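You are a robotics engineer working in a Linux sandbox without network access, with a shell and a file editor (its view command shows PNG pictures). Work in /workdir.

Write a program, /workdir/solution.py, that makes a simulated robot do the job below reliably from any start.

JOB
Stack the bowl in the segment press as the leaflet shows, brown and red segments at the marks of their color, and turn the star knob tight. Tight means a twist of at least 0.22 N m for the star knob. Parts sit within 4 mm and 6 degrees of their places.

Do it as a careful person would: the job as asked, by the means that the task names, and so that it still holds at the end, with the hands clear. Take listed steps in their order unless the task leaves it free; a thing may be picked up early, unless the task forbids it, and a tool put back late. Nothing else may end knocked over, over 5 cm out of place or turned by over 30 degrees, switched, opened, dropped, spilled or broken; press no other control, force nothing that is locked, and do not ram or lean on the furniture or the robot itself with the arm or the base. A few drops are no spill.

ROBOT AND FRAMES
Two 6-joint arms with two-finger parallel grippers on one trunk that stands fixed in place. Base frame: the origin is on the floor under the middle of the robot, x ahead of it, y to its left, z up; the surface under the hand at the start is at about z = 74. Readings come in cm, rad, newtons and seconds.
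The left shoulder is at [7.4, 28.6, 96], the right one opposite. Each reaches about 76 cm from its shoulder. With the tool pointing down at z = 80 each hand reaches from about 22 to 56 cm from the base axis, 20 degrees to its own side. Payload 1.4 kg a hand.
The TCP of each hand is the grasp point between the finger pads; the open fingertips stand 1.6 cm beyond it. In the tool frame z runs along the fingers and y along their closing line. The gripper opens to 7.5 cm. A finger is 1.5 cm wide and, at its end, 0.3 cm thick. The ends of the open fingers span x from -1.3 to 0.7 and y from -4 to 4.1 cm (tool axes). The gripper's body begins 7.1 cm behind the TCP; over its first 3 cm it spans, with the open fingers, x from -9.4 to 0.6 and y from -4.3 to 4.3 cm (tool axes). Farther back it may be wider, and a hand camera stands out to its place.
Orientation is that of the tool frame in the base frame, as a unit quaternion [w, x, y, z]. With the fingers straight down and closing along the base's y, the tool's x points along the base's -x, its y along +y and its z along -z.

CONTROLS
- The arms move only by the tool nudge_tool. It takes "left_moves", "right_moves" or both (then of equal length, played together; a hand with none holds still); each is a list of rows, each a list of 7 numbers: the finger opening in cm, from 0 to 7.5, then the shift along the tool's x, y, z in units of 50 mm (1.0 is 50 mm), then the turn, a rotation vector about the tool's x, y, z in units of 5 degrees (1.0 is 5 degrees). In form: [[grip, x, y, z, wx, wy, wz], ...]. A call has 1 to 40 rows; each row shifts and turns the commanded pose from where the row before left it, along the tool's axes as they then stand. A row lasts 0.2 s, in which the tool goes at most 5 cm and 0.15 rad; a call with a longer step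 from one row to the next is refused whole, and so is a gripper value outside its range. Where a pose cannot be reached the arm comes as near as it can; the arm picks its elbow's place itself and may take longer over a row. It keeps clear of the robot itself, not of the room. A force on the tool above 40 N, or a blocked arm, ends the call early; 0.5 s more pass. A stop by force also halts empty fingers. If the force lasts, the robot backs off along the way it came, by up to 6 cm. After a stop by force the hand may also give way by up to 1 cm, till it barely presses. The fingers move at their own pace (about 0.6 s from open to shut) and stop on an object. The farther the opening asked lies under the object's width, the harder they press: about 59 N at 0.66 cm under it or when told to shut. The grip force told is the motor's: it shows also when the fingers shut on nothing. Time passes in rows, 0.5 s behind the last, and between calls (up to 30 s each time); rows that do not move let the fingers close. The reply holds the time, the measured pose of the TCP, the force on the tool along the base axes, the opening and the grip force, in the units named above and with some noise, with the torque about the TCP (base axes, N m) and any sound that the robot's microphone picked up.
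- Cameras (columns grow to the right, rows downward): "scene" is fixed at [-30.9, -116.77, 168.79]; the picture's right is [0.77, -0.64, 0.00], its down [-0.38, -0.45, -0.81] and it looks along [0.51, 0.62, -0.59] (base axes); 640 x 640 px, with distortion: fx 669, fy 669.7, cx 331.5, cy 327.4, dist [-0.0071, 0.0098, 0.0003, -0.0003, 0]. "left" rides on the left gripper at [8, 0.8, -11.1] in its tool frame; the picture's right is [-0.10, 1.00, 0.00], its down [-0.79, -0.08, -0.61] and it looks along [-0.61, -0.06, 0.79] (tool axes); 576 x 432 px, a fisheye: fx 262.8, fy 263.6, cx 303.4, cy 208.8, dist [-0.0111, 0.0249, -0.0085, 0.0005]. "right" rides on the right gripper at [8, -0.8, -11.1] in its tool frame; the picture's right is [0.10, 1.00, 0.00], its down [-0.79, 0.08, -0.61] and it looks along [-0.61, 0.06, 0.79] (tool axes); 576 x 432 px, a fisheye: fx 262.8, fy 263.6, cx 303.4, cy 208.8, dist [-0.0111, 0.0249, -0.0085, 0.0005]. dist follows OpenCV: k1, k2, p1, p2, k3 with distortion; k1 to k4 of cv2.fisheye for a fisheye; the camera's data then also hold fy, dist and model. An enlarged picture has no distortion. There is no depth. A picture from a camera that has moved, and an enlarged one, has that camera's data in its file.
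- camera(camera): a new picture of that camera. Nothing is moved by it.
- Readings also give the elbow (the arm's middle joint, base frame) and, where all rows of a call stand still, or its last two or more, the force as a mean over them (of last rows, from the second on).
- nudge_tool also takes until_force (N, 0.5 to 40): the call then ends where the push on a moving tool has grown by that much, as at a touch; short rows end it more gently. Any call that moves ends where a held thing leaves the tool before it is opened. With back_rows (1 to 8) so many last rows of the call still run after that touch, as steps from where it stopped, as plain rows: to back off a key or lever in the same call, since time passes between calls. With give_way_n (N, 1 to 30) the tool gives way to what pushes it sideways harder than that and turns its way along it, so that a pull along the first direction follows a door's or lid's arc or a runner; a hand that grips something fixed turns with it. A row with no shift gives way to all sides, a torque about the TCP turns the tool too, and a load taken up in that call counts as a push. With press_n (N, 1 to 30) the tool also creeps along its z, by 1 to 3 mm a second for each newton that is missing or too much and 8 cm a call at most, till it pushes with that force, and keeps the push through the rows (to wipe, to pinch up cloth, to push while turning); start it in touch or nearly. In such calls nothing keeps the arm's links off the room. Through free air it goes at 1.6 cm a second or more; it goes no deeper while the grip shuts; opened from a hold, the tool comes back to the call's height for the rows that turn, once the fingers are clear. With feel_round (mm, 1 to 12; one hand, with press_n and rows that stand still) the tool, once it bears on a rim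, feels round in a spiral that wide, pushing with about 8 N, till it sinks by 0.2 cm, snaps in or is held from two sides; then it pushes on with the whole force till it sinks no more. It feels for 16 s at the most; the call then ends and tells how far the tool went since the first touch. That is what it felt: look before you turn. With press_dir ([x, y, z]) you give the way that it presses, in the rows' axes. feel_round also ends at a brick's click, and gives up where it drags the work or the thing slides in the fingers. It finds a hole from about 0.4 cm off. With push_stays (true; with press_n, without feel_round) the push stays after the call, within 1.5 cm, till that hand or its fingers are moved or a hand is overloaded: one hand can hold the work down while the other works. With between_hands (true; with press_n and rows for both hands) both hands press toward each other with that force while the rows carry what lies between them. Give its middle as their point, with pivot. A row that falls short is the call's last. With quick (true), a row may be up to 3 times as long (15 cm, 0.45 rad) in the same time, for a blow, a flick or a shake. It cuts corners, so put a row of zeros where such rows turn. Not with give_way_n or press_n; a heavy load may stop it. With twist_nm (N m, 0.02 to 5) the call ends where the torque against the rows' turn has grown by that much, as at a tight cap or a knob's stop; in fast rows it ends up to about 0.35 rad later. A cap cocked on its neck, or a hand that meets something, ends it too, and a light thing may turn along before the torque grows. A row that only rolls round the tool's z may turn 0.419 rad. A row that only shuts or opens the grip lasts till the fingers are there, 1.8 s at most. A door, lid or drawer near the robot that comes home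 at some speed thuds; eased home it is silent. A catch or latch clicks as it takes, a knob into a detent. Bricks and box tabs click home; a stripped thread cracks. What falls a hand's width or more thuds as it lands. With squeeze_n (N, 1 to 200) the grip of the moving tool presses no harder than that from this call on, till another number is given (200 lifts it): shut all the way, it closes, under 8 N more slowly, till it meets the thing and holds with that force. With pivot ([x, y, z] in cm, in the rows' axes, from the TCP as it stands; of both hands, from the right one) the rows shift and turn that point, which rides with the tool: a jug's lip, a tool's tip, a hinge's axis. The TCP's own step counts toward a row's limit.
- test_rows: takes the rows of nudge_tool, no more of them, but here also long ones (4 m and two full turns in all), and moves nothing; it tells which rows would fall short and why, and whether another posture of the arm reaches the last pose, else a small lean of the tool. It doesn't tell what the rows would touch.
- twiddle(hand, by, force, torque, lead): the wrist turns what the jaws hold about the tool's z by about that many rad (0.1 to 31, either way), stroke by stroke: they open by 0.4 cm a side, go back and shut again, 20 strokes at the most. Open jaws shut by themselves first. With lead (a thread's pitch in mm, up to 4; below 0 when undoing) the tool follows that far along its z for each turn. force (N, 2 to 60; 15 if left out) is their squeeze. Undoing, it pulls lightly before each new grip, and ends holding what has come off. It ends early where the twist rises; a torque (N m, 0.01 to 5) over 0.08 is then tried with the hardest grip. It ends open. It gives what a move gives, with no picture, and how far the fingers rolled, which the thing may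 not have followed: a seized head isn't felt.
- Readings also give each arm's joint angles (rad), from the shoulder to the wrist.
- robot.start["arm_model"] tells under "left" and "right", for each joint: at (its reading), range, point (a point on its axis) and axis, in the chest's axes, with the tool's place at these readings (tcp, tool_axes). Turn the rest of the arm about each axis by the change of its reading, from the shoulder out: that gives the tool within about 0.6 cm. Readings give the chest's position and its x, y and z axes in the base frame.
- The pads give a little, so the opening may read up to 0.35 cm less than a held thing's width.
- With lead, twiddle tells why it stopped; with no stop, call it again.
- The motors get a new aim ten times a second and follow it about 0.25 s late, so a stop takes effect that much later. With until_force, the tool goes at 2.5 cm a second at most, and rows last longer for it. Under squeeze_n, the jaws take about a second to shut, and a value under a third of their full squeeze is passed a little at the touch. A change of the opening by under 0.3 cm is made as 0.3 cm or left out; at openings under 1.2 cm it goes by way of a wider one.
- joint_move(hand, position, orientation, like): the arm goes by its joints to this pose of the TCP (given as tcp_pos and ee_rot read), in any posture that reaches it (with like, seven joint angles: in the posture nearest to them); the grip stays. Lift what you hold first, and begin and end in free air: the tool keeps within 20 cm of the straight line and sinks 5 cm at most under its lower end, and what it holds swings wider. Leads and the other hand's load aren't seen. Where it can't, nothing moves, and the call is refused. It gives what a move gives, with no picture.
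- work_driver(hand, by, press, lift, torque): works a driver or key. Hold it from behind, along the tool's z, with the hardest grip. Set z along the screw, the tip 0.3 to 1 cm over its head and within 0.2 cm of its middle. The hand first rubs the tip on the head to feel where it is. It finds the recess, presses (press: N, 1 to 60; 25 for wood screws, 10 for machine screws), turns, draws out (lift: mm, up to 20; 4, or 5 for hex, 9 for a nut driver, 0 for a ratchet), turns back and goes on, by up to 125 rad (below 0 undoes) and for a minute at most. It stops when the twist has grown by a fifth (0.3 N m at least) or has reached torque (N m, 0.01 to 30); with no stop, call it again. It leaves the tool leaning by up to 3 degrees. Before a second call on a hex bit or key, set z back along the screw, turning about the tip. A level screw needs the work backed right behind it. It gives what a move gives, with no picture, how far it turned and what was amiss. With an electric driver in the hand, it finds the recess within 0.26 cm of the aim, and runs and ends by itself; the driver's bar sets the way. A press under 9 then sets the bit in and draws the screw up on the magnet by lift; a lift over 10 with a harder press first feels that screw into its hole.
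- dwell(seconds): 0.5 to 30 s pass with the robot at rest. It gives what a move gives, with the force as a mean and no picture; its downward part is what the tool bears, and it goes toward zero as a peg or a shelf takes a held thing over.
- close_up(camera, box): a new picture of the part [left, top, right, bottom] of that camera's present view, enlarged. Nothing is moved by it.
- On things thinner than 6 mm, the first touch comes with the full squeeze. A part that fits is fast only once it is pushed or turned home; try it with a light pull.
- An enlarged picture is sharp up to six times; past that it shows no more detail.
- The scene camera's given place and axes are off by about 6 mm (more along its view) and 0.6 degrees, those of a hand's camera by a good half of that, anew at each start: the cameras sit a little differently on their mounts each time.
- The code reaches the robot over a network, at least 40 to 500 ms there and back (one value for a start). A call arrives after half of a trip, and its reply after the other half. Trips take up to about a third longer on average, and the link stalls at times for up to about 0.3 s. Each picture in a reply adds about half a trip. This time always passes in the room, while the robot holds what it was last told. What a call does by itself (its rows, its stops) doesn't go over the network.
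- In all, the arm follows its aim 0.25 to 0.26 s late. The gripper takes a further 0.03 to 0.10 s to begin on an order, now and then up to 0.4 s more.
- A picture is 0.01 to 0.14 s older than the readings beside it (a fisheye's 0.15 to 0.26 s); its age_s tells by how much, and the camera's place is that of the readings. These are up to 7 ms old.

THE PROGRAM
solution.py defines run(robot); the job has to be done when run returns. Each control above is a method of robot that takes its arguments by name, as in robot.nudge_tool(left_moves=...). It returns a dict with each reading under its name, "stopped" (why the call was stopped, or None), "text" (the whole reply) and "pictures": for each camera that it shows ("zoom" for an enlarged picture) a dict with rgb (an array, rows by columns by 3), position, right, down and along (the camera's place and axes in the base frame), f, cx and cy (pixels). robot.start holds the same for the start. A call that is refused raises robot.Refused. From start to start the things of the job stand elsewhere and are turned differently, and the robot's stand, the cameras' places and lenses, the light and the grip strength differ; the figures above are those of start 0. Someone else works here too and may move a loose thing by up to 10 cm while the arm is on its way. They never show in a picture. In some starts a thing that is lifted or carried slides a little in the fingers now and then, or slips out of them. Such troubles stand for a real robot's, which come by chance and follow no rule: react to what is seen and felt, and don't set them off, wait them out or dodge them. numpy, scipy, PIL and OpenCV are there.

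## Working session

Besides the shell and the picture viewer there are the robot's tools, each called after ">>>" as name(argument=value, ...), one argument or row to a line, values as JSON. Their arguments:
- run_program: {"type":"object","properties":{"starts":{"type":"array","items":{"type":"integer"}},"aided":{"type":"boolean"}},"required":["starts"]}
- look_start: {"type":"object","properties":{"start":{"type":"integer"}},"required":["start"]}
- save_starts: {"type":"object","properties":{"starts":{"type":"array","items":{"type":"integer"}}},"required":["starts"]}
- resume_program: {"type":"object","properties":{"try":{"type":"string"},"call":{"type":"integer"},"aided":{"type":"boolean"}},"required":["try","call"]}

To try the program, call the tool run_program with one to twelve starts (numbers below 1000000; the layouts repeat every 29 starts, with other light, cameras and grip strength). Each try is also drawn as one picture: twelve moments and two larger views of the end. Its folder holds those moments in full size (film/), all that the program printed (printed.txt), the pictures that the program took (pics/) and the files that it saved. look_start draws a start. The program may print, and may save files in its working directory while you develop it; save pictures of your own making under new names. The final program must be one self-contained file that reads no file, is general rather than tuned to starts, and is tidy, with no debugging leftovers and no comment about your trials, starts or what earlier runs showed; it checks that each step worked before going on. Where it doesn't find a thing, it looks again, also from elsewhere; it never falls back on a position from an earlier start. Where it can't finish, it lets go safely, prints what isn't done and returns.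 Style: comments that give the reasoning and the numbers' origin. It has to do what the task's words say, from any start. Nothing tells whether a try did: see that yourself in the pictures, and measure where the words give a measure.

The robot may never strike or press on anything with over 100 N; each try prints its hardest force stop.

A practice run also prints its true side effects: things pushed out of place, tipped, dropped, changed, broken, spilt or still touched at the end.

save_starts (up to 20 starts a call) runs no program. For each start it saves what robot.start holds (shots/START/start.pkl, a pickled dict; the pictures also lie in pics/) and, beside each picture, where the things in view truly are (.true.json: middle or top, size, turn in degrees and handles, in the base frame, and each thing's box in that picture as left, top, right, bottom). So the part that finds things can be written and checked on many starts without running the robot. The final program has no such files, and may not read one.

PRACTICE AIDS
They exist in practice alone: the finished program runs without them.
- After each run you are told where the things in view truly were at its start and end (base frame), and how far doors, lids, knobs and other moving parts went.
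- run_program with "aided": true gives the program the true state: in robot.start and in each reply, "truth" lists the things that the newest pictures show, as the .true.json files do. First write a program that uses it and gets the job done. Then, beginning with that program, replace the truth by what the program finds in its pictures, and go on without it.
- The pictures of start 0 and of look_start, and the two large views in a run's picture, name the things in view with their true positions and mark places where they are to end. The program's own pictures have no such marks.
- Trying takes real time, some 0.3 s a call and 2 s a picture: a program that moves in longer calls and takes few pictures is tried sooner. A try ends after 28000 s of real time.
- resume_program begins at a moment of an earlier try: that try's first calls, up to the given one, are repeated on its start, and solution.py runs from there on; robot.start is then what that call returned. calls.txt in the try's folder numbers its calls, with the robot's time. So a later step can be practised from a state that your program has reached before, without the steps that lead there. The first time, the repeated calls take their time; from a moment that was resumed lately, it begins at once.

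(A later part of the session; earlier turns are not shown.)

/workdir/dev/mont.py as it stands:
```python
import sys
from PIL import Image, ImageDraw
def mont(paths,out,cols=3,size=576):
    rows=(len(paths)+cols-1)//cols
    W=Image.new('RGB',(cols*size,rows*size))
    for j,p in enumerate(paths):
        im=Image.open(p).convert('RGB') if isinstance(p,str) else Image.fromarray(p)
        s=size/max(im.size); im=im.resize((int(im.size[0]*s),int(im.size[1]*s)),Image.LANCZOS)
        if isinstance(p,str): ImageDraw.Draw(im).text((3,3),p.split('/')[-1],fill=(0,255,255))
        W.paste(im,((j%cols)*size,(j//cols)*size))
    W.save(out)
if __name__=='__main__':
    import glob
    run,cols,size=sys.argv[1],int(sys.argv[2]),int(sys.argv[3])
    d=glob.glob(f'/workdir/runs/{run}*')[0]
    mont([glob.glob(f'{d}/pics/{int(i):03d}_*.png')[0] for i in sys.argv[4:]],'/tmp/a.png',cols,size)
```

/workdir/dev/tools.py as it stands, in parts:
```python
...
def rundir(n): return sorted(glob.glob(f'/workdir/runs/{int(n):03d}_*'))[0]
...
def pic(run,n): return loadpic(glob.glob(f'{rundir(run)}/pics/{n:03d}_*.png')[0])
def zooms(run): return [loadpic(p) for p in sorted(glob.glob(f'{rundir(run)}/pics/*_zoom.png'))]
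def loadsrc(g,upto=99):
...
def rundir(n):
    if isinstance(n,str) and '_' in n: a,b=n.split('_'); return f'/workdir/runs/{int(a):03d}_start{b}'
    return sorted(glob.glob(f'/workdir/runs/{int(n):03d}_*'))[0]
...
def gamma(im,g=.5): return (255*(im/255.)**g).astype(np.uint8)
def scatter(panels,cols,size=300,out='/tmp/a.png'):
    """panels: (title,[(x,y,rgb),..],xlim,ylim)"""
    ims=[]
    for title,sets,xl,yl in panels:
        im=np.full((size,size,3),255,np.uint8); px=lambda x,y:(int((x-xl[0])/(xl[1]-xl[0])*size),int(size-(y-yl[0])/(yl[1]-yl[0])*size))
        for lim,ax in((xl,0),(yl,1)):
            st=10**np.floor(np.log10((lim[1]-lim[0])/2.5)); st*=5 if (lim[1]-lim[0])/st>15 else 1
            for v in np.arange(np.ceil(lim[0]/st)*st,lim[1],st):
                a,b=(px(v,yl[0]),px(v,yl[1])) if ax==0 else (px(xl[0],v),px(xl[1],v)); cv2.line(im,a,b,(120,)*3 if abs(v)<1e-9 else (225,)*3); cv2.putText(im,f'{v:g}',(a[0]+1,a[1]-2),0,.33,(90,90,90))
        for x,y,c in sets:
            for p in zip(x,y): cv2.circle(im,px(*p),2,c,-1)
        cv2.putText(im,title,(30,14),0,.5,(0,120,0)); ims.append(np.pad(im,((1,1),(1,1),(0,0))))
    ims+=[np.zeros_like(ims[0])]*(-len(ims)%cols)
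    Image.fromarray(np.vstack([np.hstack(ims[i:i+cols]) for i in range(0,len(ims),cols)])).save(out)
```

>>> run_program(
  starts=[320,321,322,323,324,325,326,327,328,329,330,331],
)

```text
start 320: the program ran to its end; ended at 1687 s after 965 calls; force stops 0; side effects: none; picture: runs/038_start320/film.png
truly, at the start (base frame, cm): segment press middle [38.7, -20.0, 83.3], turned -90.0 degrees; maple segment middle [25.6, -4.8, 75.5], turned -109.0 degrees; walnut segment middle [29.8, 9.7, 76.6], turned 45.0 degrees; maple segment middle [31.5, -0.1, 76.6], turned -91.0 degrees; padauk segment middle [30.0, 15.6, 76.6], turned 150.0 degrees; maple segment middle [37.7, -5.0, 76.6], turned -89.0 degrees; walnut segment middle [35.8, 10.0, 76.6], turned -97.0 degrees; maple segment middle [36.8, 2.9, 76.6], turned 57.0 degrees; padauk segment middle [37.8, 22.7, 76.6], turned -34.0 degrees; maple segment middle [42.9, -7.0, 76.6], turned -34.0 degrees; walnut segment middle [43.9, 8.6, 76.6], turned -87.0 degrees; maple segment middle [42.7, 1.7, 76.6], turned -79.0 degrees; padauk segment middle [43.9, 15.4, 76.6], turned -95.0 degrees; centering spider middle [53.7, 3.4, 79.0], turned 149.0 degrees; large walnut ring middle [37.3, -40.0, 76.4], turned -90.0 degrees; middle maple ring middle [43.5, -62.5, 76.4], turned -2.0 degrees
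truly, at the end (base frame, cm): segment press middle [38.7, -20.0, 83.3], turned -90.0 degrees; maple segment middle [42.0, -14.3, 79.1], turned -31.0 degrees; walnut segment middle [33.0, -16.6, 79.1], turned 60.0 degrees; maple segment middle [32.1, -19.9, 79.1], turned 90.0 degrees; padauk segment middle [32.9, -23.3, 79.1], turned 120.0 degrees; maple segment middle [42.0, -25.8, 79.1], turned -150.0 degrees; walnut segment middle [38.6, -26.6, 79.1], turned 180.0 degrees; maple segment middle [35.4, -14.3, 79.1], turned 30.0 degrees; padauk segment middle [38.8, -13.4, 79.1], turned 0.0 degrees; maple segment middle [45.3, -20.1, 79.1], turned -90.0 degrees; walnut segment middle [44.5, -16.8, 79.1], turned -60.0 degrees; maple segment middle [35.4, -25.7, 79.1], turned 150.0 degrees; padauk segment middle [44.4, -23.4, 79.1], turned -120.0 degrees; centering spider middle [37.7, -19.4, 82.2], turned 150.0 degrees; large walnut ring middle [38.8, -20.0, 81.1], turned 29.0 degrees; middle maple ring middle [38.8, -20.1, 83.0], turned -31.0 degrees

start 321: the program ran to its end; ended at 1661 s after 895 calls; force stops 0; side effects: none; picture: runs/038_start321/film.png
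truly, at the start (base frame, cm): segment press middle [38.7, -20.0, 83.3], turned -90.0 degrees; maple segment middle [33.0, -6.1, 76.6], turned 160.0 degrees; walnut segment middle [31.5, 8.6, 76.6], turned -88.0 degrees; maple segment middle [24.7, 2.8, 75.2], turned 73.0 degrees; padauk segment middle [35.8, 22.4, 76.6], turned -99.0 degrees; maple segment middle [37.7, -5.0, 76.6], turned -89.0 degrees; walnut segment middle [37.7, 8.6, 76.6], turned -93.0 degrees; maple segment middle [37.7, 1.8, 76.6], turned -86.0 degrees; padauk segment middle [37.7, 15.4, 76.6], turned -90.0 degrees; maple segment middle [44.6, -2.1, 76.6], turned 71.0 degrees; walnut segment middle [45.1, 13.3, 76.6], turned 38.0 degrees; maple segment middle [43.7, 4.1, 76.6], turned -2.0 degrees; padauk segment middle [42.7, 25.8, 75.2], turned 19.0 degrees; centering spider middle [57.1, 3.9, 79.0], turned -107.0 degrees; large walnut ring middle [31.1, -38.7, 76.4], turned 179.0 degrees; middle maple ring middle [44.6, -58.6, 76.4], turned -165.0 degrees
truly, at the end (base frame, cm): segment press middle [38.7, -20.0, 83.3], turned -90.0 degrees; maple segment middle [45.2, -20.0, 79.1], turned -90.0 degrees; walnut segment middle [38.6, -26.6, 79.1], turned 180.0 degrees; maple segment middle [35.3, -25.7, 79.1], turned -30.0 degrees; padauk segment middle [38.7, -13.4, 79.1], turned 0.0 degrees; maple segment middle [32.0, -19.9, 79.1], turned 90.0 degrees; walnut segment middle [44.4, -16.7, 79.1], turned -60.0 degrees; maple segment middle [41.9, -25.8, 79.1], turned -150.0 degrees; padauk segment middle [32.9, -23.3, 79.1], turned 120.0 degrees; maple segment middle [35.4, -14.3, 79.1], turned 30.0 degrees; walnut segment middle [32.9, -16.7, 79.1], turned 60.0 degrees; maple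 segment middle [42.0, -14.3, 79.1], turned -30.0 degrees; padauk segment middle [44.3, -23.3, 79.1], turned 60.0 degrees; centering spider middle [38.6, -21.2, 82.1], turned -90.0 degrees; large walnut ring middle [38.6, -20.2, 81.1], turned -61.0 degrees; middle maple ring middle [38.5, -20.0, 83.0], turned -150.0 degrees

start 322: the program ran to its end; ended at 1870 s after 914 calls; force stops 0; side effects: none; picture: runs/038_start322/film.png
truly, at the start (base frame, cm): segment press middle [28.7, -20.0, 83.3], turned -90.0 degrees; maple segment middle [20.7, -3.1, 76.6], turned -65.0 degrees; walnut segment middle [20.0, 13.4, 76.6], turned 50.0 degrees; maple segment middle [20.1, 2.6, 76.6], turned -121.0 degrees; padauk segment middle [23.1, 27.8, 75.1], turned 2.0 degrees; maple segment middle [27.7, -5.0, 76.6], turned -89.0 degrees; walnut segment middle [27.7, 8.6, 76.6], turned -93.0 degrees; maple segment middle [27.7, 1.8, 76.6], turned -86.0 degrees; padauk segment middle [27.7, 15.4, 76.6], turned -90.0 degrees; maple segment middle [34.4, -2.5, 76.6], turned 161.0 degrees; walnut segment middle [33.9, 8.6, 76.6], turned -87.0 degrees; maple segment middle [34.9, 3.5, 76.6], turned 0.0 degrees; padauk segment middle [32.4, 21.5, 76.6], turned -154.0 degrees; centering spider middle [51.6, 4.7, 79.0], turned 138.0 degrees; large walnut ring middle [27.3, -40.0, 76.4], turned -90.0 degrees; middle maple ring middle [35.1, -60.9, 76.4], turned -165.0 degrees
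truly, at the end (base frame, cm): segment press middle [28.7, -20.0, 83.3], turned -90.0 degrees; maple segment middle [32.0, -14.3, 79.1], turned -30.0 degrees; walnut segment middle [23.0, -16.7, 79.1], turned 59.0 degrees; maple segment middle [22.1, -20.0, 79.1], turned 90.0 degrees; padauk segment middle [34.4, -23.4, 79.1], turned 59.0 degrees; maple segment middle [32.0, -25.8, 79.1], turned -150.0 degrees; walnut segment middle [28.7, -26.7, 79.1], turned 180.0 degrees; maple segment middle [25.4, -25.7, 79.1], turned 150.0 degrees; padauk segment middle [28.7, -13.4, 79.1], turned 0.0 degrees; maple segment middle [35.3, -20.1, 79.1], turned -90.0 degrees; walnut segment middle [34.5, -16.8, 79.1], turned -60.0 degrees; maple segment middle [25.4, -14.3, 79.1], turned 30.0 degrees; padauk segment middle [23.0, -23.4, 79.1], turned 120.0 degrees; centering spider middle [27.7, -19.5, 82.1], turned 150.0 degrees; large walnut ring middle [28.7, -20.2, 81.1], turned -91.0 degrees; middle maple ring middle [28.8, -20.0, 83.0], turned 149.0 degrees

start 323: the program ran to its end; ended at 1538 s after 889 calls; force stops 0; side effects: none; picture: runs/038_start323/film.png
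truly, at the start (base frame, cm): segment press middle [38.7, -20.0, 83.3], turned -90.0 degrees; maple segment middle [31.5, -5.0, 76.6], turned -95.0 degrees; walnut segment middle [31.8, 10.2, 76.6], turned -91.0 degrees; maple segment middle [29.8, 0.3, 76.6], turned 38.0 degrees; padauk segment middle [25.8, 16.0, 75.2], turned 92.0 degrees; maple segment middle [37.7, -5.0, 76.6], turned -89.0 degrees; walnut segment middle [37.2, 10.0, 76.6], turned 44.0 degrees; maple segment middle [37.7, 1.8, 76.6], turned -86.0 degrees; padauk segment middle [35.6, 15.3, 76.6], turned 90.0 degrees; maple segment middle [43.9, -5.0, 76.6], turned -94.0 degrees; walnut segment middle [43.7, 10.9, 76.6], turned -95.0 degrees; maple segment middle [43.9, 1.8, 76.6], turned -91.0 degrees; padauk segment middle [45.1, 16.6, 76.6], turned -175.0 degrees; centering spider middle [61.3, -3.2, 79.0], turned -107.0 degrees; large walnut ring middle [37.3, -40.0, 76.4], turned -90.0 degrees; middle maple ring middle [45.0, -55.5, 76.4], turned -90.0 degrees
truly, at the end (base frame, cm): segment press middle [38.7, -20.0, 83.3], turned -90.0 degrees; maple segment middle [45.3, -20.1, 79.1], turned -90.0 degrees; walnut segment middle [38.6, -26.6, 79.1], turned 179.0 degrees; maple segment middle [35.4, -14.3, 79.1], turned 29.0 degrees; padauk segment middle [44.4, -23.4, 79.1], turned 60.0 degrees; maple segment middle [32.1, -19.9, 79.1], turned 90.0 degrees; walnut segment middle [33.0, -16.7, 79.1], turned 60.0 degrees; maple segment middle [35.3, -25.7, 79.1], turned 150.0 degrees; padauk segment middle [38.7, -13.4, 79.1], turned 0.0 degrees; maple segment middle [41.9, -25.8, 79.1], turned -150.0 degrees; walnut segment middle [44.4, -16.8, 79.1], turned -61.0 degrees; maple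 segment middle [42.0, -14.3, 79.1], turned -30.0 degrees; padauk segment middle [32.9, -23.3, 79.1], turned 120.0 degrees; centering spider middle [39.7, -19.5, 82.1], turned 30.0 degrees; large walnut ring middle [38.7, -20.0, 81.1], turned 29.0 degrees; middle maple ring middle [38.7, -20.2, 83.0], turned -151.0 degrees

start 324: the program ran to its end; ended at 1675 s after 941 calls; force stops 0; side effects: none; picture: runs/038_start324/film.png
truly, at the start (base frame, cm): segment press middle [36.3, -21.6, 83.3], turned -92.0 degrees; maple segment middle [29.6, -6.4, 76.6], turned -97.0 degrees; walnut segment middle [28.7, 8.1, 76.6], turned 8.0 degrees; maple segment middle [29.8, 0.4, 76.6], turned -94.0 degrees; padauk segment middle [28.3, 16.0, 76.6], turned -160.0 degrees; maple segment middle [35.8, -6.6, 76.6], turned -91.0 degrees; walnut segment middle [36.2, 7.0, 76.6], turned -95.0 degrees; maple segment middle [34.8, -0.7, 76.6], turned -167.0 degrees; padauk segment middle [37.3, 16.1, 76.6], turned 54.0 degrees; maple segment middle [42.0, -6.8, 76.6], turned -96.0 degrees; walnut segment middle [42.4, 6.8, 76.6], turned -89.0 degrees; maple segment middle [40.4, 0.6, 76.6], turned -71.0 degrees; padauk segment middle [43.2, 24.2, 75.2], turned -164.0 degrees; centering spider middle [58.6, -3.4, 79.0], turned -91.0 degrees; large walnut ring middle [34.3, -41.6, 76.4], turned -92.0 degrees; middle maple ring middle [41.6, -57.3, 76.4], turned -92.0 degrees
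truly, at the end (base frame, cm): segment press middle [36.3, -21.7, 83.3], turned -92.0 degrees; maple segment middle [29.7, -21.4, 79.1], turned 88.0 degrees; walnut segment middle [30.7, -18.1, 79.1], turned 58.0 degrees; maple segment middle [32.7, -27.3, 79.1], turned 148.0 degrees; padauk segment middle [30.4, -24.7, 79.1], turned 118.0 degrees; maple segment middle [39.4, -27.5, 79.1], turned -152.0 degrees; walnut segment middle [36.0, -28.3, 79.1], turned 178.0 degrees; maple segment middle [39.8, -16.1, 79.1], turned -32.0 degrees; padauk segment middle [36.5, -15.0, 79.1], turned -2.0 degrees; maple segment middle [42.9, -21.9, 79.1], turned -92.0 degrees; walnut segment middle [42.1, -18.6, 79.1], turned -62.0 degrees; maple segment middle [33.2, -15.8, 79.1], turned 28.0 degrees; padauk segment middle [41.9, -25.2, 79.1], turned -122.0 degrees; centering spider middle [36.2, -22.8, 82.1], turned -93.0 degrees; large walnut ring middle [36.2, -21.8, 81.1], turned -33.0 degrees; middle maple ring middle [36.2, -21.7, 83.0], turned 27.0 degrees

start 325: the program ran to its end; ended at 1677 s after 913 calls; force stops 0; side effects: none; picture: runs/038_start325/film.png
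truly, at the start (base frame, cm): segment press middle [38.7, -20.0, 83.3], turned -90.0 degrees; maple segment middle [25.4, -4.9, 75.2], turned 127.0 degrees; walnut segment middle [31.5, 8.6, 76.6], turned -88.0 degrees; maple segment middle [30.8, 2.7, 76.6], turned 58.0 degrees; padauk segment middle [28.6, 15.1, 76.6], turned 130.0 degrees; maple segment middle [36.4, -6.0, 76.6], turned 168.0 degrees; walnut segment middle [36.2, 9.9, 76.6], turned -141.0 degrees; maple segment middle [37.7, 1.8, 76.6], turned -86.0 degrees; padauk segment middle [37.9, 21.8, 76.6], turned -88.0 degrees; maple segment middle [45.5, -3.7, 76.6], turned 144.0 degrees; walnut segment middle [43.9, 8.6, 76.6], turned -87.0 degrees; maple segment middle [43.9, 1.8, 76.6], turned -91.0 degrees; padauk segment middle [43.9, 15.4, 76.6], turned -95.0 degrees; centering spider middle [52.7, 11.9, 79.0], turned -25.0 degrees; large walnut ring middle [37.3, -40.0, 76.4], turned -90.0 degrees; middle maple ring middle [49.8, -64.2, 76.2], turned -115.0 degrees
truly, at the end (base frame, cm): segment press middle [38.7, -20.0, 83.3], turned -90.0 degrees; maple segment middle [42.0, -14.3, 79.1], turned 150.0 degrees; walnut segment middle [38.7, -26.7, 79.1], turned 180.0 degrees; maple segment middle [35.4, -14.3, 79.1], turned 29.0 degrees; padauk segment middle [38.7, -13.4, 79.1], turned 0.0 degrees; maple segment middle [42.0, -25.8, 79.1], turned -150.0 degrees; walnut segment middle [44.5, -16.7, 79.1], turned -60.0 degrees; maple segment middle [45.3, -20.1, 79.1], turned -90.0 degrees; padauk segment middle [44.4, -23.4, 79.1], turned -120.0 degrees; maple segment middle [32.1, -20.0, 79.1], turned 90.0 degrees; walnut segment middle [33.0, -16.7, 79.1], turned 60.0 degrees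; maple segment middle [35.4, -25.8, 79.1], turned 150.0 degrees; padauk segment middle [32.9, -23.3, 79.1], turned 120.0 degrees; centering spider middle [38.8, -21.2, 82.1], turned -90.0 degrees; large walnut ring middle [38.8, -20.0, 81.1], turned 0.0 degrees; middle maple ring middle [38.9, -20.0, 83.0], turned -90.0 degrees

start 326: the program ran to its end; ended at 2088 s after 1008 calls; force stops 0; side effects: none; picture: runs/038_start326/film.png
truly, at the start (base frame, cm): segment press middle [38.7, 30.0, 83.3], turned -90.0 degrees; maple segment middle [31.5, 45.0, 76.6], turned -95.0 degrees; walnut segment middle [31.5, 58.6, 76.6], turned -88.0 degrees; maple segment middle [31.5, 51.8, 76.6], turned -92.0 degrees; padauk segment middle [30.4, 74.1, 76.1], turned -58.0 degrees; maple segment middle [37.7, 45.0, 76.6], turned -89.0 degrees; walnut segment middle [37.7, 58.6, 76.6], turned -93.0 degrees; maple segment middle [37.7, 51.8, 76.6], turned -86.0 degrees; padauk segment middle [38.1, 72.1, 76.6], turned -36.0 degrees; maple segment middle [43.9, 45.0, 76.6], turned -94.0 degrees; walnut segment middle [44.8, 58.1, 76.6], turned 5.0 degrees; maple segment middle [42.1, 51.2, 76.6], turned -102.0 degrees; padauk segment middle [43.1, 75.1, 75.2], turned -151.0 degrees; centering spider middle [62.0, 63.7, 79.0], turned 152.0 degrees; large walnut ring middle [37.3, 10.0, 76.4], turned -90.0 degrees; middle maple ring middle [45.0, -5.5, 76.4], turned -90.0 degrees
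truly, at the end (base frame, cm): segment press middle [38.7, 30.0, 83.3], turned -90.0 degrees; maple segment middle [42.0, 24.2, 79.1], turned -150.0 degrees; walnut segment middle [38.8, 23.3, 79.1], turned 180.0 degrees; maple segment middle [42.0, 35.7, 79.1], turned -30.0 degrees; padauk segment middle [33.0, 26.7, 79.1], turned 120.0 degrees; maple segment middle [35.4, 35.7, 79.1], turned 30.0 degrees; walnut segment middle [44.5, 33.3, 79.1], turned -60.0 degrees; maple segment middle [45.4, 29.9, 79.1], turned -90.0 degrees; padauk segment middle [38.7, 36.6, 79.1], turned 0.0 degrees; maple segment middle [32.1, 30.0, 79.1], turned 90.0 degrees; walnut segment middle [33.0, 33.3, 79.1], turned 60.0 degrees; maple segment middle [35.4, 24.2, 79.1], turned 150.0 degrees; padauk segment middle [44.5, 26.7, 79.1], turned -120.0 degrees; centering spider middle [38.8, 28.9, 82.1], turned -90.0 degrees; large walnut ring middle [38.8, 29.9, 81.1], turned 30.0 degrees; middle maple ring middle [38.9, 30.0, 83.0], turned -131.0 degrees
Stopped: no way was found to bring a maple ring to the press
Not done: 1 x maple ring not in the press
Not done: 1 x padauk ring not in the press
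Not done: 1 x base disc not in the press
Not done: 1 x washer not in the press
Not done: 1 x star knob not in the press
Not done: the star knob is not tight

start 327: the program ran to its end; ended at 1802 s after 1006 calls; force stops 0; side effects: none; picture: runs/038_start327/film.png
truly, at the start (base frame, cm): segment press middle [46.9, -19.9, 83.3], turned -90.0 degrees; maple segment middle [42.1, -6.9, 76.6], turned -93.0 degrees; walnut segment middle [39.9, 8.7, 76.6], turned -88.0 degrees; maple segment middle [39.9, 1.9, 76.6], turned -92.0 degrees; padauk segment middle [38.9, 26.1, 75.2], turned 7.0 degrees; maple segment middle [46.0, -4.9, 76.6], turned -89.0 degrees; walnut segment middle [45.0, 10.6, 76.6], turned 176.0 degrees; maple segment middle [46.1, 1.9, 76.6], turned -86.0 degrees; padauk segment middle [46.8, 16.8, 76.6], turned -61.0 degrees; maple segment middle [52.2, -4.9, 76.6], turned -94.0 degrees; walnut segment middle [52.3, 8.7, 76.6], turned -87.0 degrees; maple segment middle [52.3, 1.9, 76.6], turned -91.0 degrees; padauk segment middle [52.8, 18.1, 76.6], turned 105.0 degrees; centering spider middle [71.6, -20.1, 79.0], turned 179.0 degrees; large walnut ring middle [45.4, -39.9, 76.4], turned -90.0 degrees; middle maple ring middle [53.8, -61.7, 76.4], turned -101.0 degrees
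truly, at the end (base frame, cm): segment press middle [46.9, -19.9, 83.3], turned -90.0 degrees; maple segment middle [53.6, -20.0, 79.1], turned -90.0 degrees; walnut segment middle [52.7, -16.7, 79.1], turned -60.0 degrees; maple segment middle [40.4, -19.8, 79.1], turned 90.0 degrees; padauk segment middle [52.6, -23.3, 79.1], turned -120.0 degrees; maple segment middle [43.7, -14.2, 79.1], turned 29.0 degrees; walnut segment middle [46.8, -26.6, 79.1], turned 179.0 degrees; maple segment middle [43.6, -25.6, 79.1], turned 149.0 degrees; padauk segment middle [47.0, -13.3, 79.1], turned -1.0 degrees; maple segment middle [50.2, -25.7, 79.1], turned -150.0 degrees; walnut segment middle [41.3, -16.6, 79.1], turned 59.0 degrees; maple segment middle [50.3, -14.2, 79.1], turned -31.0 degrees; padauk segment middle [41.2, -23.2, 79.1], turned 119.0 degrees; centering spider middle [46.0, -19.4, 82.1], turned 149.0 degrees; large walnut ring middle [46.9, -20.0, 81.1], turned 118.0 degrees; middle maple ring middle [47.0, -19.9, 83.0], turned -61.0 degrees

start 328: the program ran to its end; ended at 1588 s after 957 calls; force stops 0; side effects: none; picture: runs/038_start328/film.png
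truly, at the start (base frame, cm): segment press middle [37.2, 32.6, 83.3], turned -89.0 degrees; maple segment middle [29.6, 47.4, 76.6], turned -94.0 degrees; walnut segment middle [29.3, 61.0, 76.6], turned -87.0 degrees; maple segment middle [29.4, 54.2, 76.6], turned -91.0 degrees; padauk segment middle [31.0, 72.4, 76.6], turned 180.0 degrees; maple segment middle [35.8, 47.5, 76.6], turned -88.0 degrees; walnut segment middle [36.9, 66.3, 76.6], turned 68.0 degrees; maple segment middle [37.3, 58.3, 76.6], turned -93.0 degrees; padauk segment middle [39.7, 73.7, 76.6], turned -3.0 degrees; maple segment middle [42.0, 47.7, 76.6], turned -93.0 degrees; walnut segment middle [41.7, 61.3, 76.6], turned -86.0 degrees; maple segment middle [41.8, 54.5, 76.6], turned -90.0 degrees; padauk segment middle [41.5, 68.1, 76.6], turned -94.0 degrees; centering spider middle [57.2, 59.8, 79.0], turned 7.0 degrees; large walnut ring middle [36.2, 12.5, 76.4], turned -89.0 degrees; middle maple ring middle [44.8, -6.1, 76.4], turned -18.0 degrees
truly, at the end (base frame, cm): segment press middle [37.2, 32.5, 83.3], turned -89.0 degrees; maple segment middle [30.6, 32.4, 79.1], turned 91.0 degrees; walnut segment middle [37.3, 25.9, 79.1], turned -179.0 degrees; maple segment middle [43.8, 32.6, 79.1], turned -89.0 degrees; padauk segment middle [31.5, 29.1, 79.1], turned 121.0 degrees; maple segment middle [34.0, 26.8, 79.1], turned 151.0 degrees; walnut segment middle [31.4, 35.7, 79.1], turned 61.0 degrees; maple segment middle [40.4, 38.3, 79.1], turned -29.0 degrees; maple segment middle [40.6, 26.8, 79.1], turned -149.0 degrees; walnut segment middle [42.8, 36.0, 79.1], turned -59.0 degrees; maple segment middle [33.7, 38.2, 79.1], turned 32.0 degrees; centering spider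 middle [37.3, 31.3, 82.1], turned -87.0 degrees; large walnut ring middle [37.3, 32.5, 81.1], turned 31.0 degrees; middle maple ring middle [37.3, 32.5, 83.0], turned -59.0 degrees; small padauk ring middle [37.1, 32.5, 84.9], turned -89.0 degrees; walnut bowl foot middle [37.1, 32.5, 87.4], turned 13.0 degrees

start 329: the program ran to its end; ended at 1763 s after 869 calls; force stops 0; side effects: none; picture: runs/038_start329/film.png
truly, at the start (base frame, cm): segment press middle [38.7, -20.0, 83.3], turned -90.0 degrees; maple segment middle [31.5, -5.0, 76.6], turned -95.0 degrees; walnut segment middle [31.5, 8.6, 76.6], turned -88.0 degrees; maple segment middle [26.1, 0.9, 75.2], turned 86.0 degrees; padauk segment middle [37.0, 25.2, 75.5], turned 162.0 degrees; maple segment middle [37.7, -5.0, 76.6], turned -89.0 degrees; walnut segment middle [37.7, 8.6, 76.6], turned -93.0 degrees; maple segment middle [37.7, 1.8, 76.6], turned -86.0 degrees; padauk segment middle [37.3, 16.8, 76.6], turned 72.0 degrees; maple segment middle [43.9, -5.0, 76.6], turned -94.0 degrees; walnut segment middle [43.4, 6.9, 76.6], turned 30.0 degrees; maple segment middle [43.9, 1.8, 76.6], turned -91.0 degrees; padauk segment middle [50.2, 25.6, 75.2], turned -8.0 degrees; centering spider middle [59.3, 0.9, 79.0], turned 91.0 degrees; large walnut ring middle [37.3, -40.0, 76.4], turned -90.0 degrees; middle maple ring middle [45.0, -55.5, 76.4], turned -90.0 degrees
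truly, at the end (base frame, cm): segment press middle [38.7, -20.0, 83.3], turned -90.0 degrees; maple segment middle [35.4, -25.7, 79.1], turned 149.0 degrees; walnut segment middle [38.7, -26.6, 79.1], turned 180.0 degrees; maple segment middle [42.1, -14.3, 79.1], turned 150.0 degrees; padauk segment middle [33.0, -23.3, 79.1], turned 119.0 degrees; maple segment middle [32.1, -19.9, 79.1], turned 90.0 degrees; walnut segment middle [44.4, -16.7, 79.1], turned -61.0 degrees; maple segment middle [45.3, -20.1, 79.1], turned -91.0 degrees; padauk segment middle [38.7, -13.4, 79.1], turned 0.0 degrees; maple segment middle [42.0, -25.8, 79.1], turned -150.0 degrees; walnut segment middle [33.0, -16.7, 79.1], turned 60.0 degrees; maple segment middle [35.4, -14.3, 79.1], turned 29.0 degrees; padauk segment middle [44.4, -23.4, 79.1], turned -120.0 degrees; centering spider middle [39.7, -19.5, 82.1], turned 30.0 degrees; large walnut ring middle [38.6, -20.0, 81.1], turned 59.0 degrees; middle maple ring middle [38.8, -20.0, 83.0], turned -151.0 degrees

start 330: the program ran to its end; ended at 1586 s after 852 calls; force stops 0; side effects: none; picture: runs/038_start330/film.png
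truly, at the start (base frame, cm): segment press middle [38.7, -20.0, 83.3], turned -90.0 degrees; maple segment middle [33.2, -4.6, 76.6], turned 118.0 degrees; walnut segment middle [30.3, 7.2, 76.6], turned -57.0 degrees; maple segment middle [31.5, 1.8, 76.6], turned -92.0 degrees; padauk segment middle [30.4, 21.7, 76.6], turned -169.0 degrees; maple segment middle [37.7, -5.0, 76.6], turned -89.0 degrees; walnut segment middle [38.9, 9.5, 76.6], turned -116.0 degrees; maple segment middle [39.0, 0.8, 76.6], turned -38.0 degrees; padauk segment middle [35.8, 15.4, 76.6], turned 39.0 degrees; maple segment middle [43.9, -5.0, 76.6], turned -94.0 degrees; walnut segment middle [43.9, 8.6, 76.6], turned -87.0 degrees; maple segment middle [43.9, 1.8, 76.6], turned -91.0 degrees; padauk segment middle [42.9, 18.3, 76.6], turned -171.0 degrees; centering spider middle [63.2, 2.5, 79.0], turned -10.0 degrees; large walnut ring middle [37.3, -40.0, 76.4], turned -90.0 degrees; middle maple ring middle [46.5, -63.7, 76.3], turned -107.0 degrees
truly, at the end (base frame, cm): segment press middle [38.7, -20.0, 83.3], turned -90.0 degrees; maple segment middle [35.4, -14.2, 79.1], turned 30.0 degrees; walnut segment middle [38.6, -26.6, 79.1], turned 179.0 degrees; maple segment middle [32.1, -19.9, 79.1], turned 90.0 degrees; padauk segment middle [44.4, -23.4, 79.1], turned -120.0 degrees; maple segment middle [45.3, -20.0, 79.1], turned -90.0 degrees; walnut segment middle [44.4, -16.7, 79.1], turned -60.0 degrees; maple segment middle [42.0, -14.2, 79.1], turned -30.0 degrees; padauk segment middle [38.7, -13.4, 79.1], turned -1.0 degrees; maple segment middle [42.0, -25.8, 79.1], turned -150.0 degrees; walnut segment middle [33.0, -16.6, 79.1], turned 61.0 degrees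; maple segment middle [35.4, -25.7, 79.1], turned 149.0 degrees; padauk segment middle [33.0, -23.2, 79.1], turned 120.0 degrees; centering spider middle [39.7, -19.4, 82.1], turned 30.0 degrees; large walnut ring middle [38.8, -20.0, 81.1], turned 29.0 degrees; middle maple ring middle [38.7, -20.1, 83.0], turned -151.0 degrees

start 331: the program ran to its end; ended at 1445 s after 810 calls; force stops 1, the hardest at 40 N; side effects: none; picture: runs/038_start331/film.png
truly, at the start (base frame, cm): segment press middle [32.9, -17.8, 83.3], turned -90.0 degrees; maple segment middle [26.0, -3.9, 76.6], turned 165.0 degrees; walnut segment middle [25.5, 10.7, 76.6], turned -88.0 degrees; maple segment middle [27.3, 5.3, 76.6], turned 70.0 degrees; padauk segment middle [29.4, 24.1, 76.6], turned 134.0 degrees; maple segment middle [31.8, -2.9, 76.6], turned -89.0 degrees; walnut segment middle [31.7, 10.7, 76.6], turned -93.0 degrees; maple segment middle [33.0, 2.5, 76.6], turned 27.0 degrees; padauk segment middle [31.6, 17.5, 76.6], turned -90.0 degrees; maple segment middle [38.0, -2.8, 76.6], turned -94.0 degrees; walnut segment middle [37.9, 10.8, 76.6], turned -87.0 degrees; maple segment middle [38.0, 4.0, 76.6], turned -91.0 degrees; padauk segment middle [37.9, 21.5, 76.6], turned 44.0 degrees; centering spider middle [50.1, 2.0, 79.0], turned -92.0 degrees; large walnut ring middle [31.7, -37.9, 76.4], turned -90.0 degrees; middle maple ring middle [39.1, -58.7, 76.4], turned -111.0 degrees
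truly, at the end (base frame, cm): segment press middle [32.9, -17.8, 83.3], turned -90.0 degrees; maple segment middle [36.2, -12.1, 79.1], turned -30.0 degrees; walnut segment middle [32.9, -24.5, 79.1], turned -180.0 degrees; maple segment middle [29.6, -12.1, 79.1], turned 30.0 degrees; padauk segment middle [27.2, -21.1, 79.1], turned 120.0 degrees; maple segment middle [36.2, -23.6, 79.1], turned -150.0 degrees; walnut segment middle [38.7, -14.5, 79.1], turned -60.0 degrees; maple segment middle [26.3, -17.8, 79.1], turned 91.0 degrees; padauk segment middle [32.9, -11.2, 79.1], turned 0.0 degrees; maple segment middle [29.6, -23.5, 79.1], turned 150.0 degrees; walnut segment middle [27.2, -14.6, 79.1], turned 60.0 degrees; maple segment middle [39.5, -17.8, 79.1], turned -89.0 degrees; padauk segment middle [38.7, -21.2, 79.1], turned -120.0 degrees; centering spider middle [34.0, -17.3, 82.1], turned 30.0 degrees; large walnut ring middle [33.0, -17.9, 81.1], turned -31.0 degrees; middle maple ring middle [32.9, -17.9, 83.0], turned -151.0 degrees
```

```bash
cd /workdir; ls runs/038_start326/pics | wc -l; tail -130 runs/038_start326/calls.txt | cut -c1-150; grep -n -i "stop" runs/038_start331/calls.txt | head
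```

```text
804
879 1739.4 s nudge_tool
880 1739.8 s close_up
881 1744.1 s nudge_tool
882 1744.5 s close_up
883 1749.0 s nudge_tool
884 1749.4 s close_up
885 1756.1 s nudge_tool
886 1756.5 s close_up
887 1761.4 s nudge_tool
888 1761.8 s close_up
889 1762.4 s close_up
890 1765.5 s nudge_tool
891 1765.9 s close_up
892 1766.5 s close_up
893 1769.5 s nudge_tool
894 1769.9 s close_up
895 1770.5 s close_up
896 1781.3 s nudge_tool
897 1783.0 s nudge_tool
898 1783.4 s close_up
899 1784.0 s close_up
900 1787.1 s nudge_tool
901 1787.6 s close_up
902 1788.1 s close_up
903 1791.2 s nudge_tool
904 1791.6 s close_up
905 1792.2 s close_up
906 1798.9 s nudge_tool
907 1805.3 s nudge_tool
908 1805.7 s close_up
909 1813.4 s nudge_tool
910 1813.8 s close_up
911 1816.7 s nudge_tool
912 1820.2 s nudge_tool
913 1820.6 s close_up
914 1823.2 s nudge_tool
915 1826.7 s nudge_tool
916 1833.0 s nudge_tool
917 1833.4 s close_up
918 1837.5 s nudge_tool
919 1837.9 s close_up
920 1844.4 s nudge_tool
921 1850.1 s nudge_tool
922 1850.5 s close_up
923 1856.8 s nudge_tool
924 1857.2 s close_up
925 1863.7 s nudge_tool
926 1864.1 s close_up
927 1868.7 s nudge_tool
928 1869.0 s close_up
929 1873.9 s nudge_tool
930 1874.3 s close_up
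931 1880.6 s nudge_tool
932 1881.0 s close_up
933 1888.3 s nudge_tool
934 1888.7 s close_up
935 1895.6 s nudge_tool
936 1896.0 s close_up
937 1901.0 s nudge_tool
938 1901.4 s close_up
939 1901.9 s close_up
940 1905.0 s nudge_tool
941 1905.4 s close_up
942 1906.0 s close_up
943 1909.1 s nudge_tool
944 1909.5 s close_up
945 1910.1 s close_up
946 1920.5 s nudge_tool
947 1922.2 s nudge_tool
948 1922.6 s close_up
949 1923.2 s close_up
950 1926.3 s nudge_tool
951 1926.7 s close_up
952 1927.3 s close_up
953 1930.4 s nudge_tool
954 1930.8 s close_up
955 1931.4 s close_up
956 1938.1 s nudge_tool
957 1944.1 s nudge_tool
958 1944.5 s close_up
959 1947.5 s nudge_tool
960 1953.5 s nudge_tool
961 1953.8 s close_up
962 1956.7 s nudge_tool
963 1963.7 s nudge_tool
964 1964.1 s close_up
965 1973.1 s nudge_tool
966 1978.7 s nudge_tool
967 1979.1 s close_up
968 1985.6 s nudge_tool
969 1986.0 s close_up
970 1991.9 s nudge_tool
971 1997.6 s nudge_tool
972 1998.1 s close_up
973 2002.6 s nudge_tool
974 2003.0 s close_up
975 2011.5 s nudge_tool
976 2012.0 s close_up
977 2019.8 s nudge_tool
978 2020.1 s close_up
979 2026.0 s nudge_tool
980 2026.4 s close_up
981 2031.5 s nudge_tool
982 2031.8 s close_up
983 2037.3 s nudge_tool
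984 2037.7 s close_up
985 2043.2 s nudge_tool
986 2043.6 s close_up
987 2048.0 s nudge_tool
988 2048.3 s close_up
989 2048.9 s close_up
990 2052.0 s nudge_tool
991 2052.4 s close_up
992 2053.0 s close_up
993 2056.1 s nudge_tool
994 2056.5 s close_up
995 2057.1 s close_up
996 2067.2 s nudge_tool
997 2068.8 s nudge_tool
998 2069.2 s close_up
999 2069.8 s close_up
1000 2072.9 s nudge_tool
1001 2073.3 s close_up
1002 2073.9 s close_up
1003 2077.1 s nudge_tool
1004 2077.4 s close_up
1005 2078.0 s close_up
1006 2084.5 s nudge_tool
1007 2086.0 s nudge_tool
1008 2087.5 s nudge_tool
```

View /workdir/runs/038_start326/film.png

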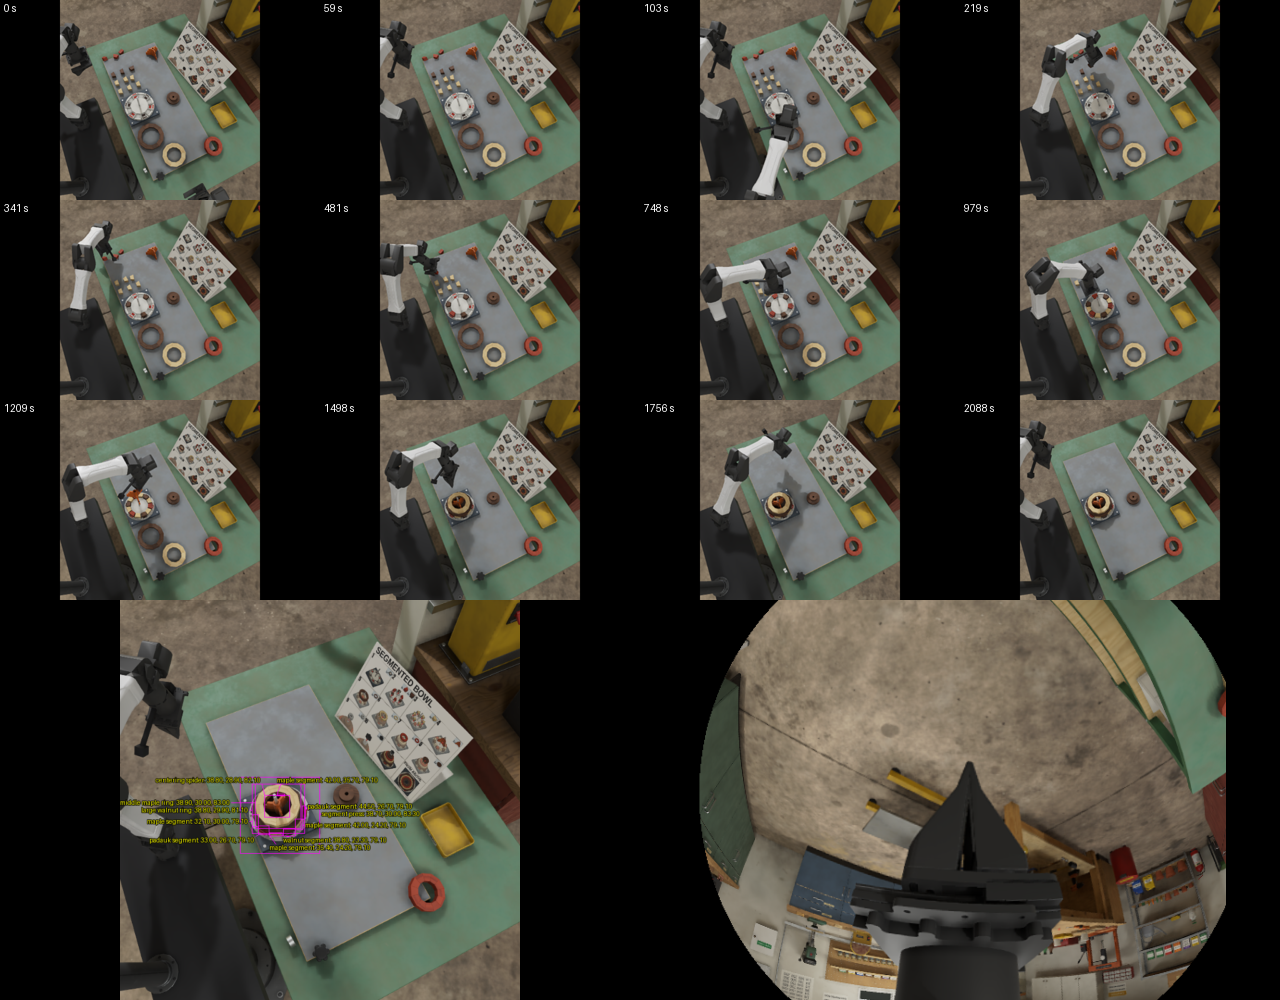

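```bash
cd /workdir; awk '$2>1290 && $2<1500' runs/038_start326/calls.txt | awk '{printf "%s:%s:%s ", $1,$2,substr($4,1,1)} END{print ""}'; cat > dev/mcall.py <<'E'
"""python3 mcall.py RUN cols size t0 t1 : the program's pictures between two times -> /tmp/a.png (no hook needed)"""
import sys,glob,cv2,numpy as np
from tools import rundir
d=rundir(sys.argv[1]); cols,size=int(sys.argv[2]),int(sys.argv[3]); t0,t1=map(float,sys.argv[4:6])
calls=[l.split() for l in open(d+'/calls.txt') if 'close_up' in l]; pics=sorted(glob.glob(d+'/pics/*_zoom.png'),key=lambda p:int(p.split('/')[-1].split('_')[0]))
assert len(calls)==len(pics),(len(calls),len(pics))
ims=[]
for c,p in zip(calls,pics):
    if t0<=float(c[1])<=t1:
        im=cv2.resize(cv2.imread(p),(size,size),interpolation=cv2.INTER_AREA); cv2.putText(im,f'{c[0]} {c[1]}s',(3,14),0,.45,(0,255,255),1); ims.append(im)
ims+=[np.zeros_like(ims[0])]*(-len(ims)%cols)
cv2.imwrite('/tmp/a.png',np.vstack([np.hstack(ims[i:i+cols]) for i in range(0,len(ims),cols)])); print(len(ims))
E
cd dev; python3 mcall.py 38_326 5 280 1310 1440
```

```text
677:1290.9:n 678:1297.2:n 679:1297.6:c 680:1299.2:n 681:1300.8:n 682:1302.5:n 683:1304.0:n 684:1305.5:n 685:1307.3:n 686:1309.6:n 687:1310.0:c 688:1317.5:n 689:1317.9:c 690:1318.8:c 691:1322.2:n 692:1322.6:c 693:1324.4:n 694:1324.7:c 695:1326.5:n 696:1326.9:c 697:1328.7:n 698:1330.2:n 699:1331.7:n 700:1333.2:n 701:1333.6:c 702:1334.2:c 703:1336.8:n 704:1337.2:c 705:1338.8:n 706:1341.3:n 707:1341.6:c 708:1344.4:n 709:1350.0:n 710:1350.4:c 711:1352.1:n 712:1353.8:n 713:1355.5:n 714:1357.0:n 715:1358.5:n 716:1359.7:n 717:1362.4:n 718:1362.8:c 719:1368.3:n 720:1368.7:c 721:1369.4:c 722:1372.7:n 723:1373.1:c 724:1375.1:n 725:1375.5:c 726:1377.2:n 727:1377.6:c 728:1379.4:n 729:1379.8:c 730:1381.6:n 731:1382.0:c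 732:1384.0:n 733:1384.3:c 734:1386.1:n 735:1386.5:c 736:1389.4:n 737:1391.7:n 738:1394.0:n 739:1394.4:c 740:1397.0:n 741:1397.4:c 742:1400.1:n 743:1402.6:n 744:1403.0:c 745:1403.6:c 746:1404.3:c 747:1405.7:n 748:1408.4:n 749:1408.8:c 750:1411.2:n 751:1416.6:n 752:1417.0:c 753:1420.5:n 754:1426.5:n 755:1426.9:c 756:1431.8:n 757:1432.2:c 758:1434.5:n 759:1442.5:n 760:1442.8:c 761:1446.4:n 762:1449.2:n 763:1449.5:c 764:1450.1:c 765:1453.3:n 766:1453.7:c 767:1454.2:c 768:1457.3:n 769:1457.7:c 770:1458.3:c 771:1466.8:n 772:1468.7:n 773:1469.1:c 774:1469.7:c 775:1472.7:n 776:1473.1:c 777:1473.7:c 778:1476.8:n 779:1477.2:c 780:1477.8:c 781:1484.5:n 782:1490.0:n 783:1490.3:c 784:1497.8:n 785:1498.2:c 
30
```

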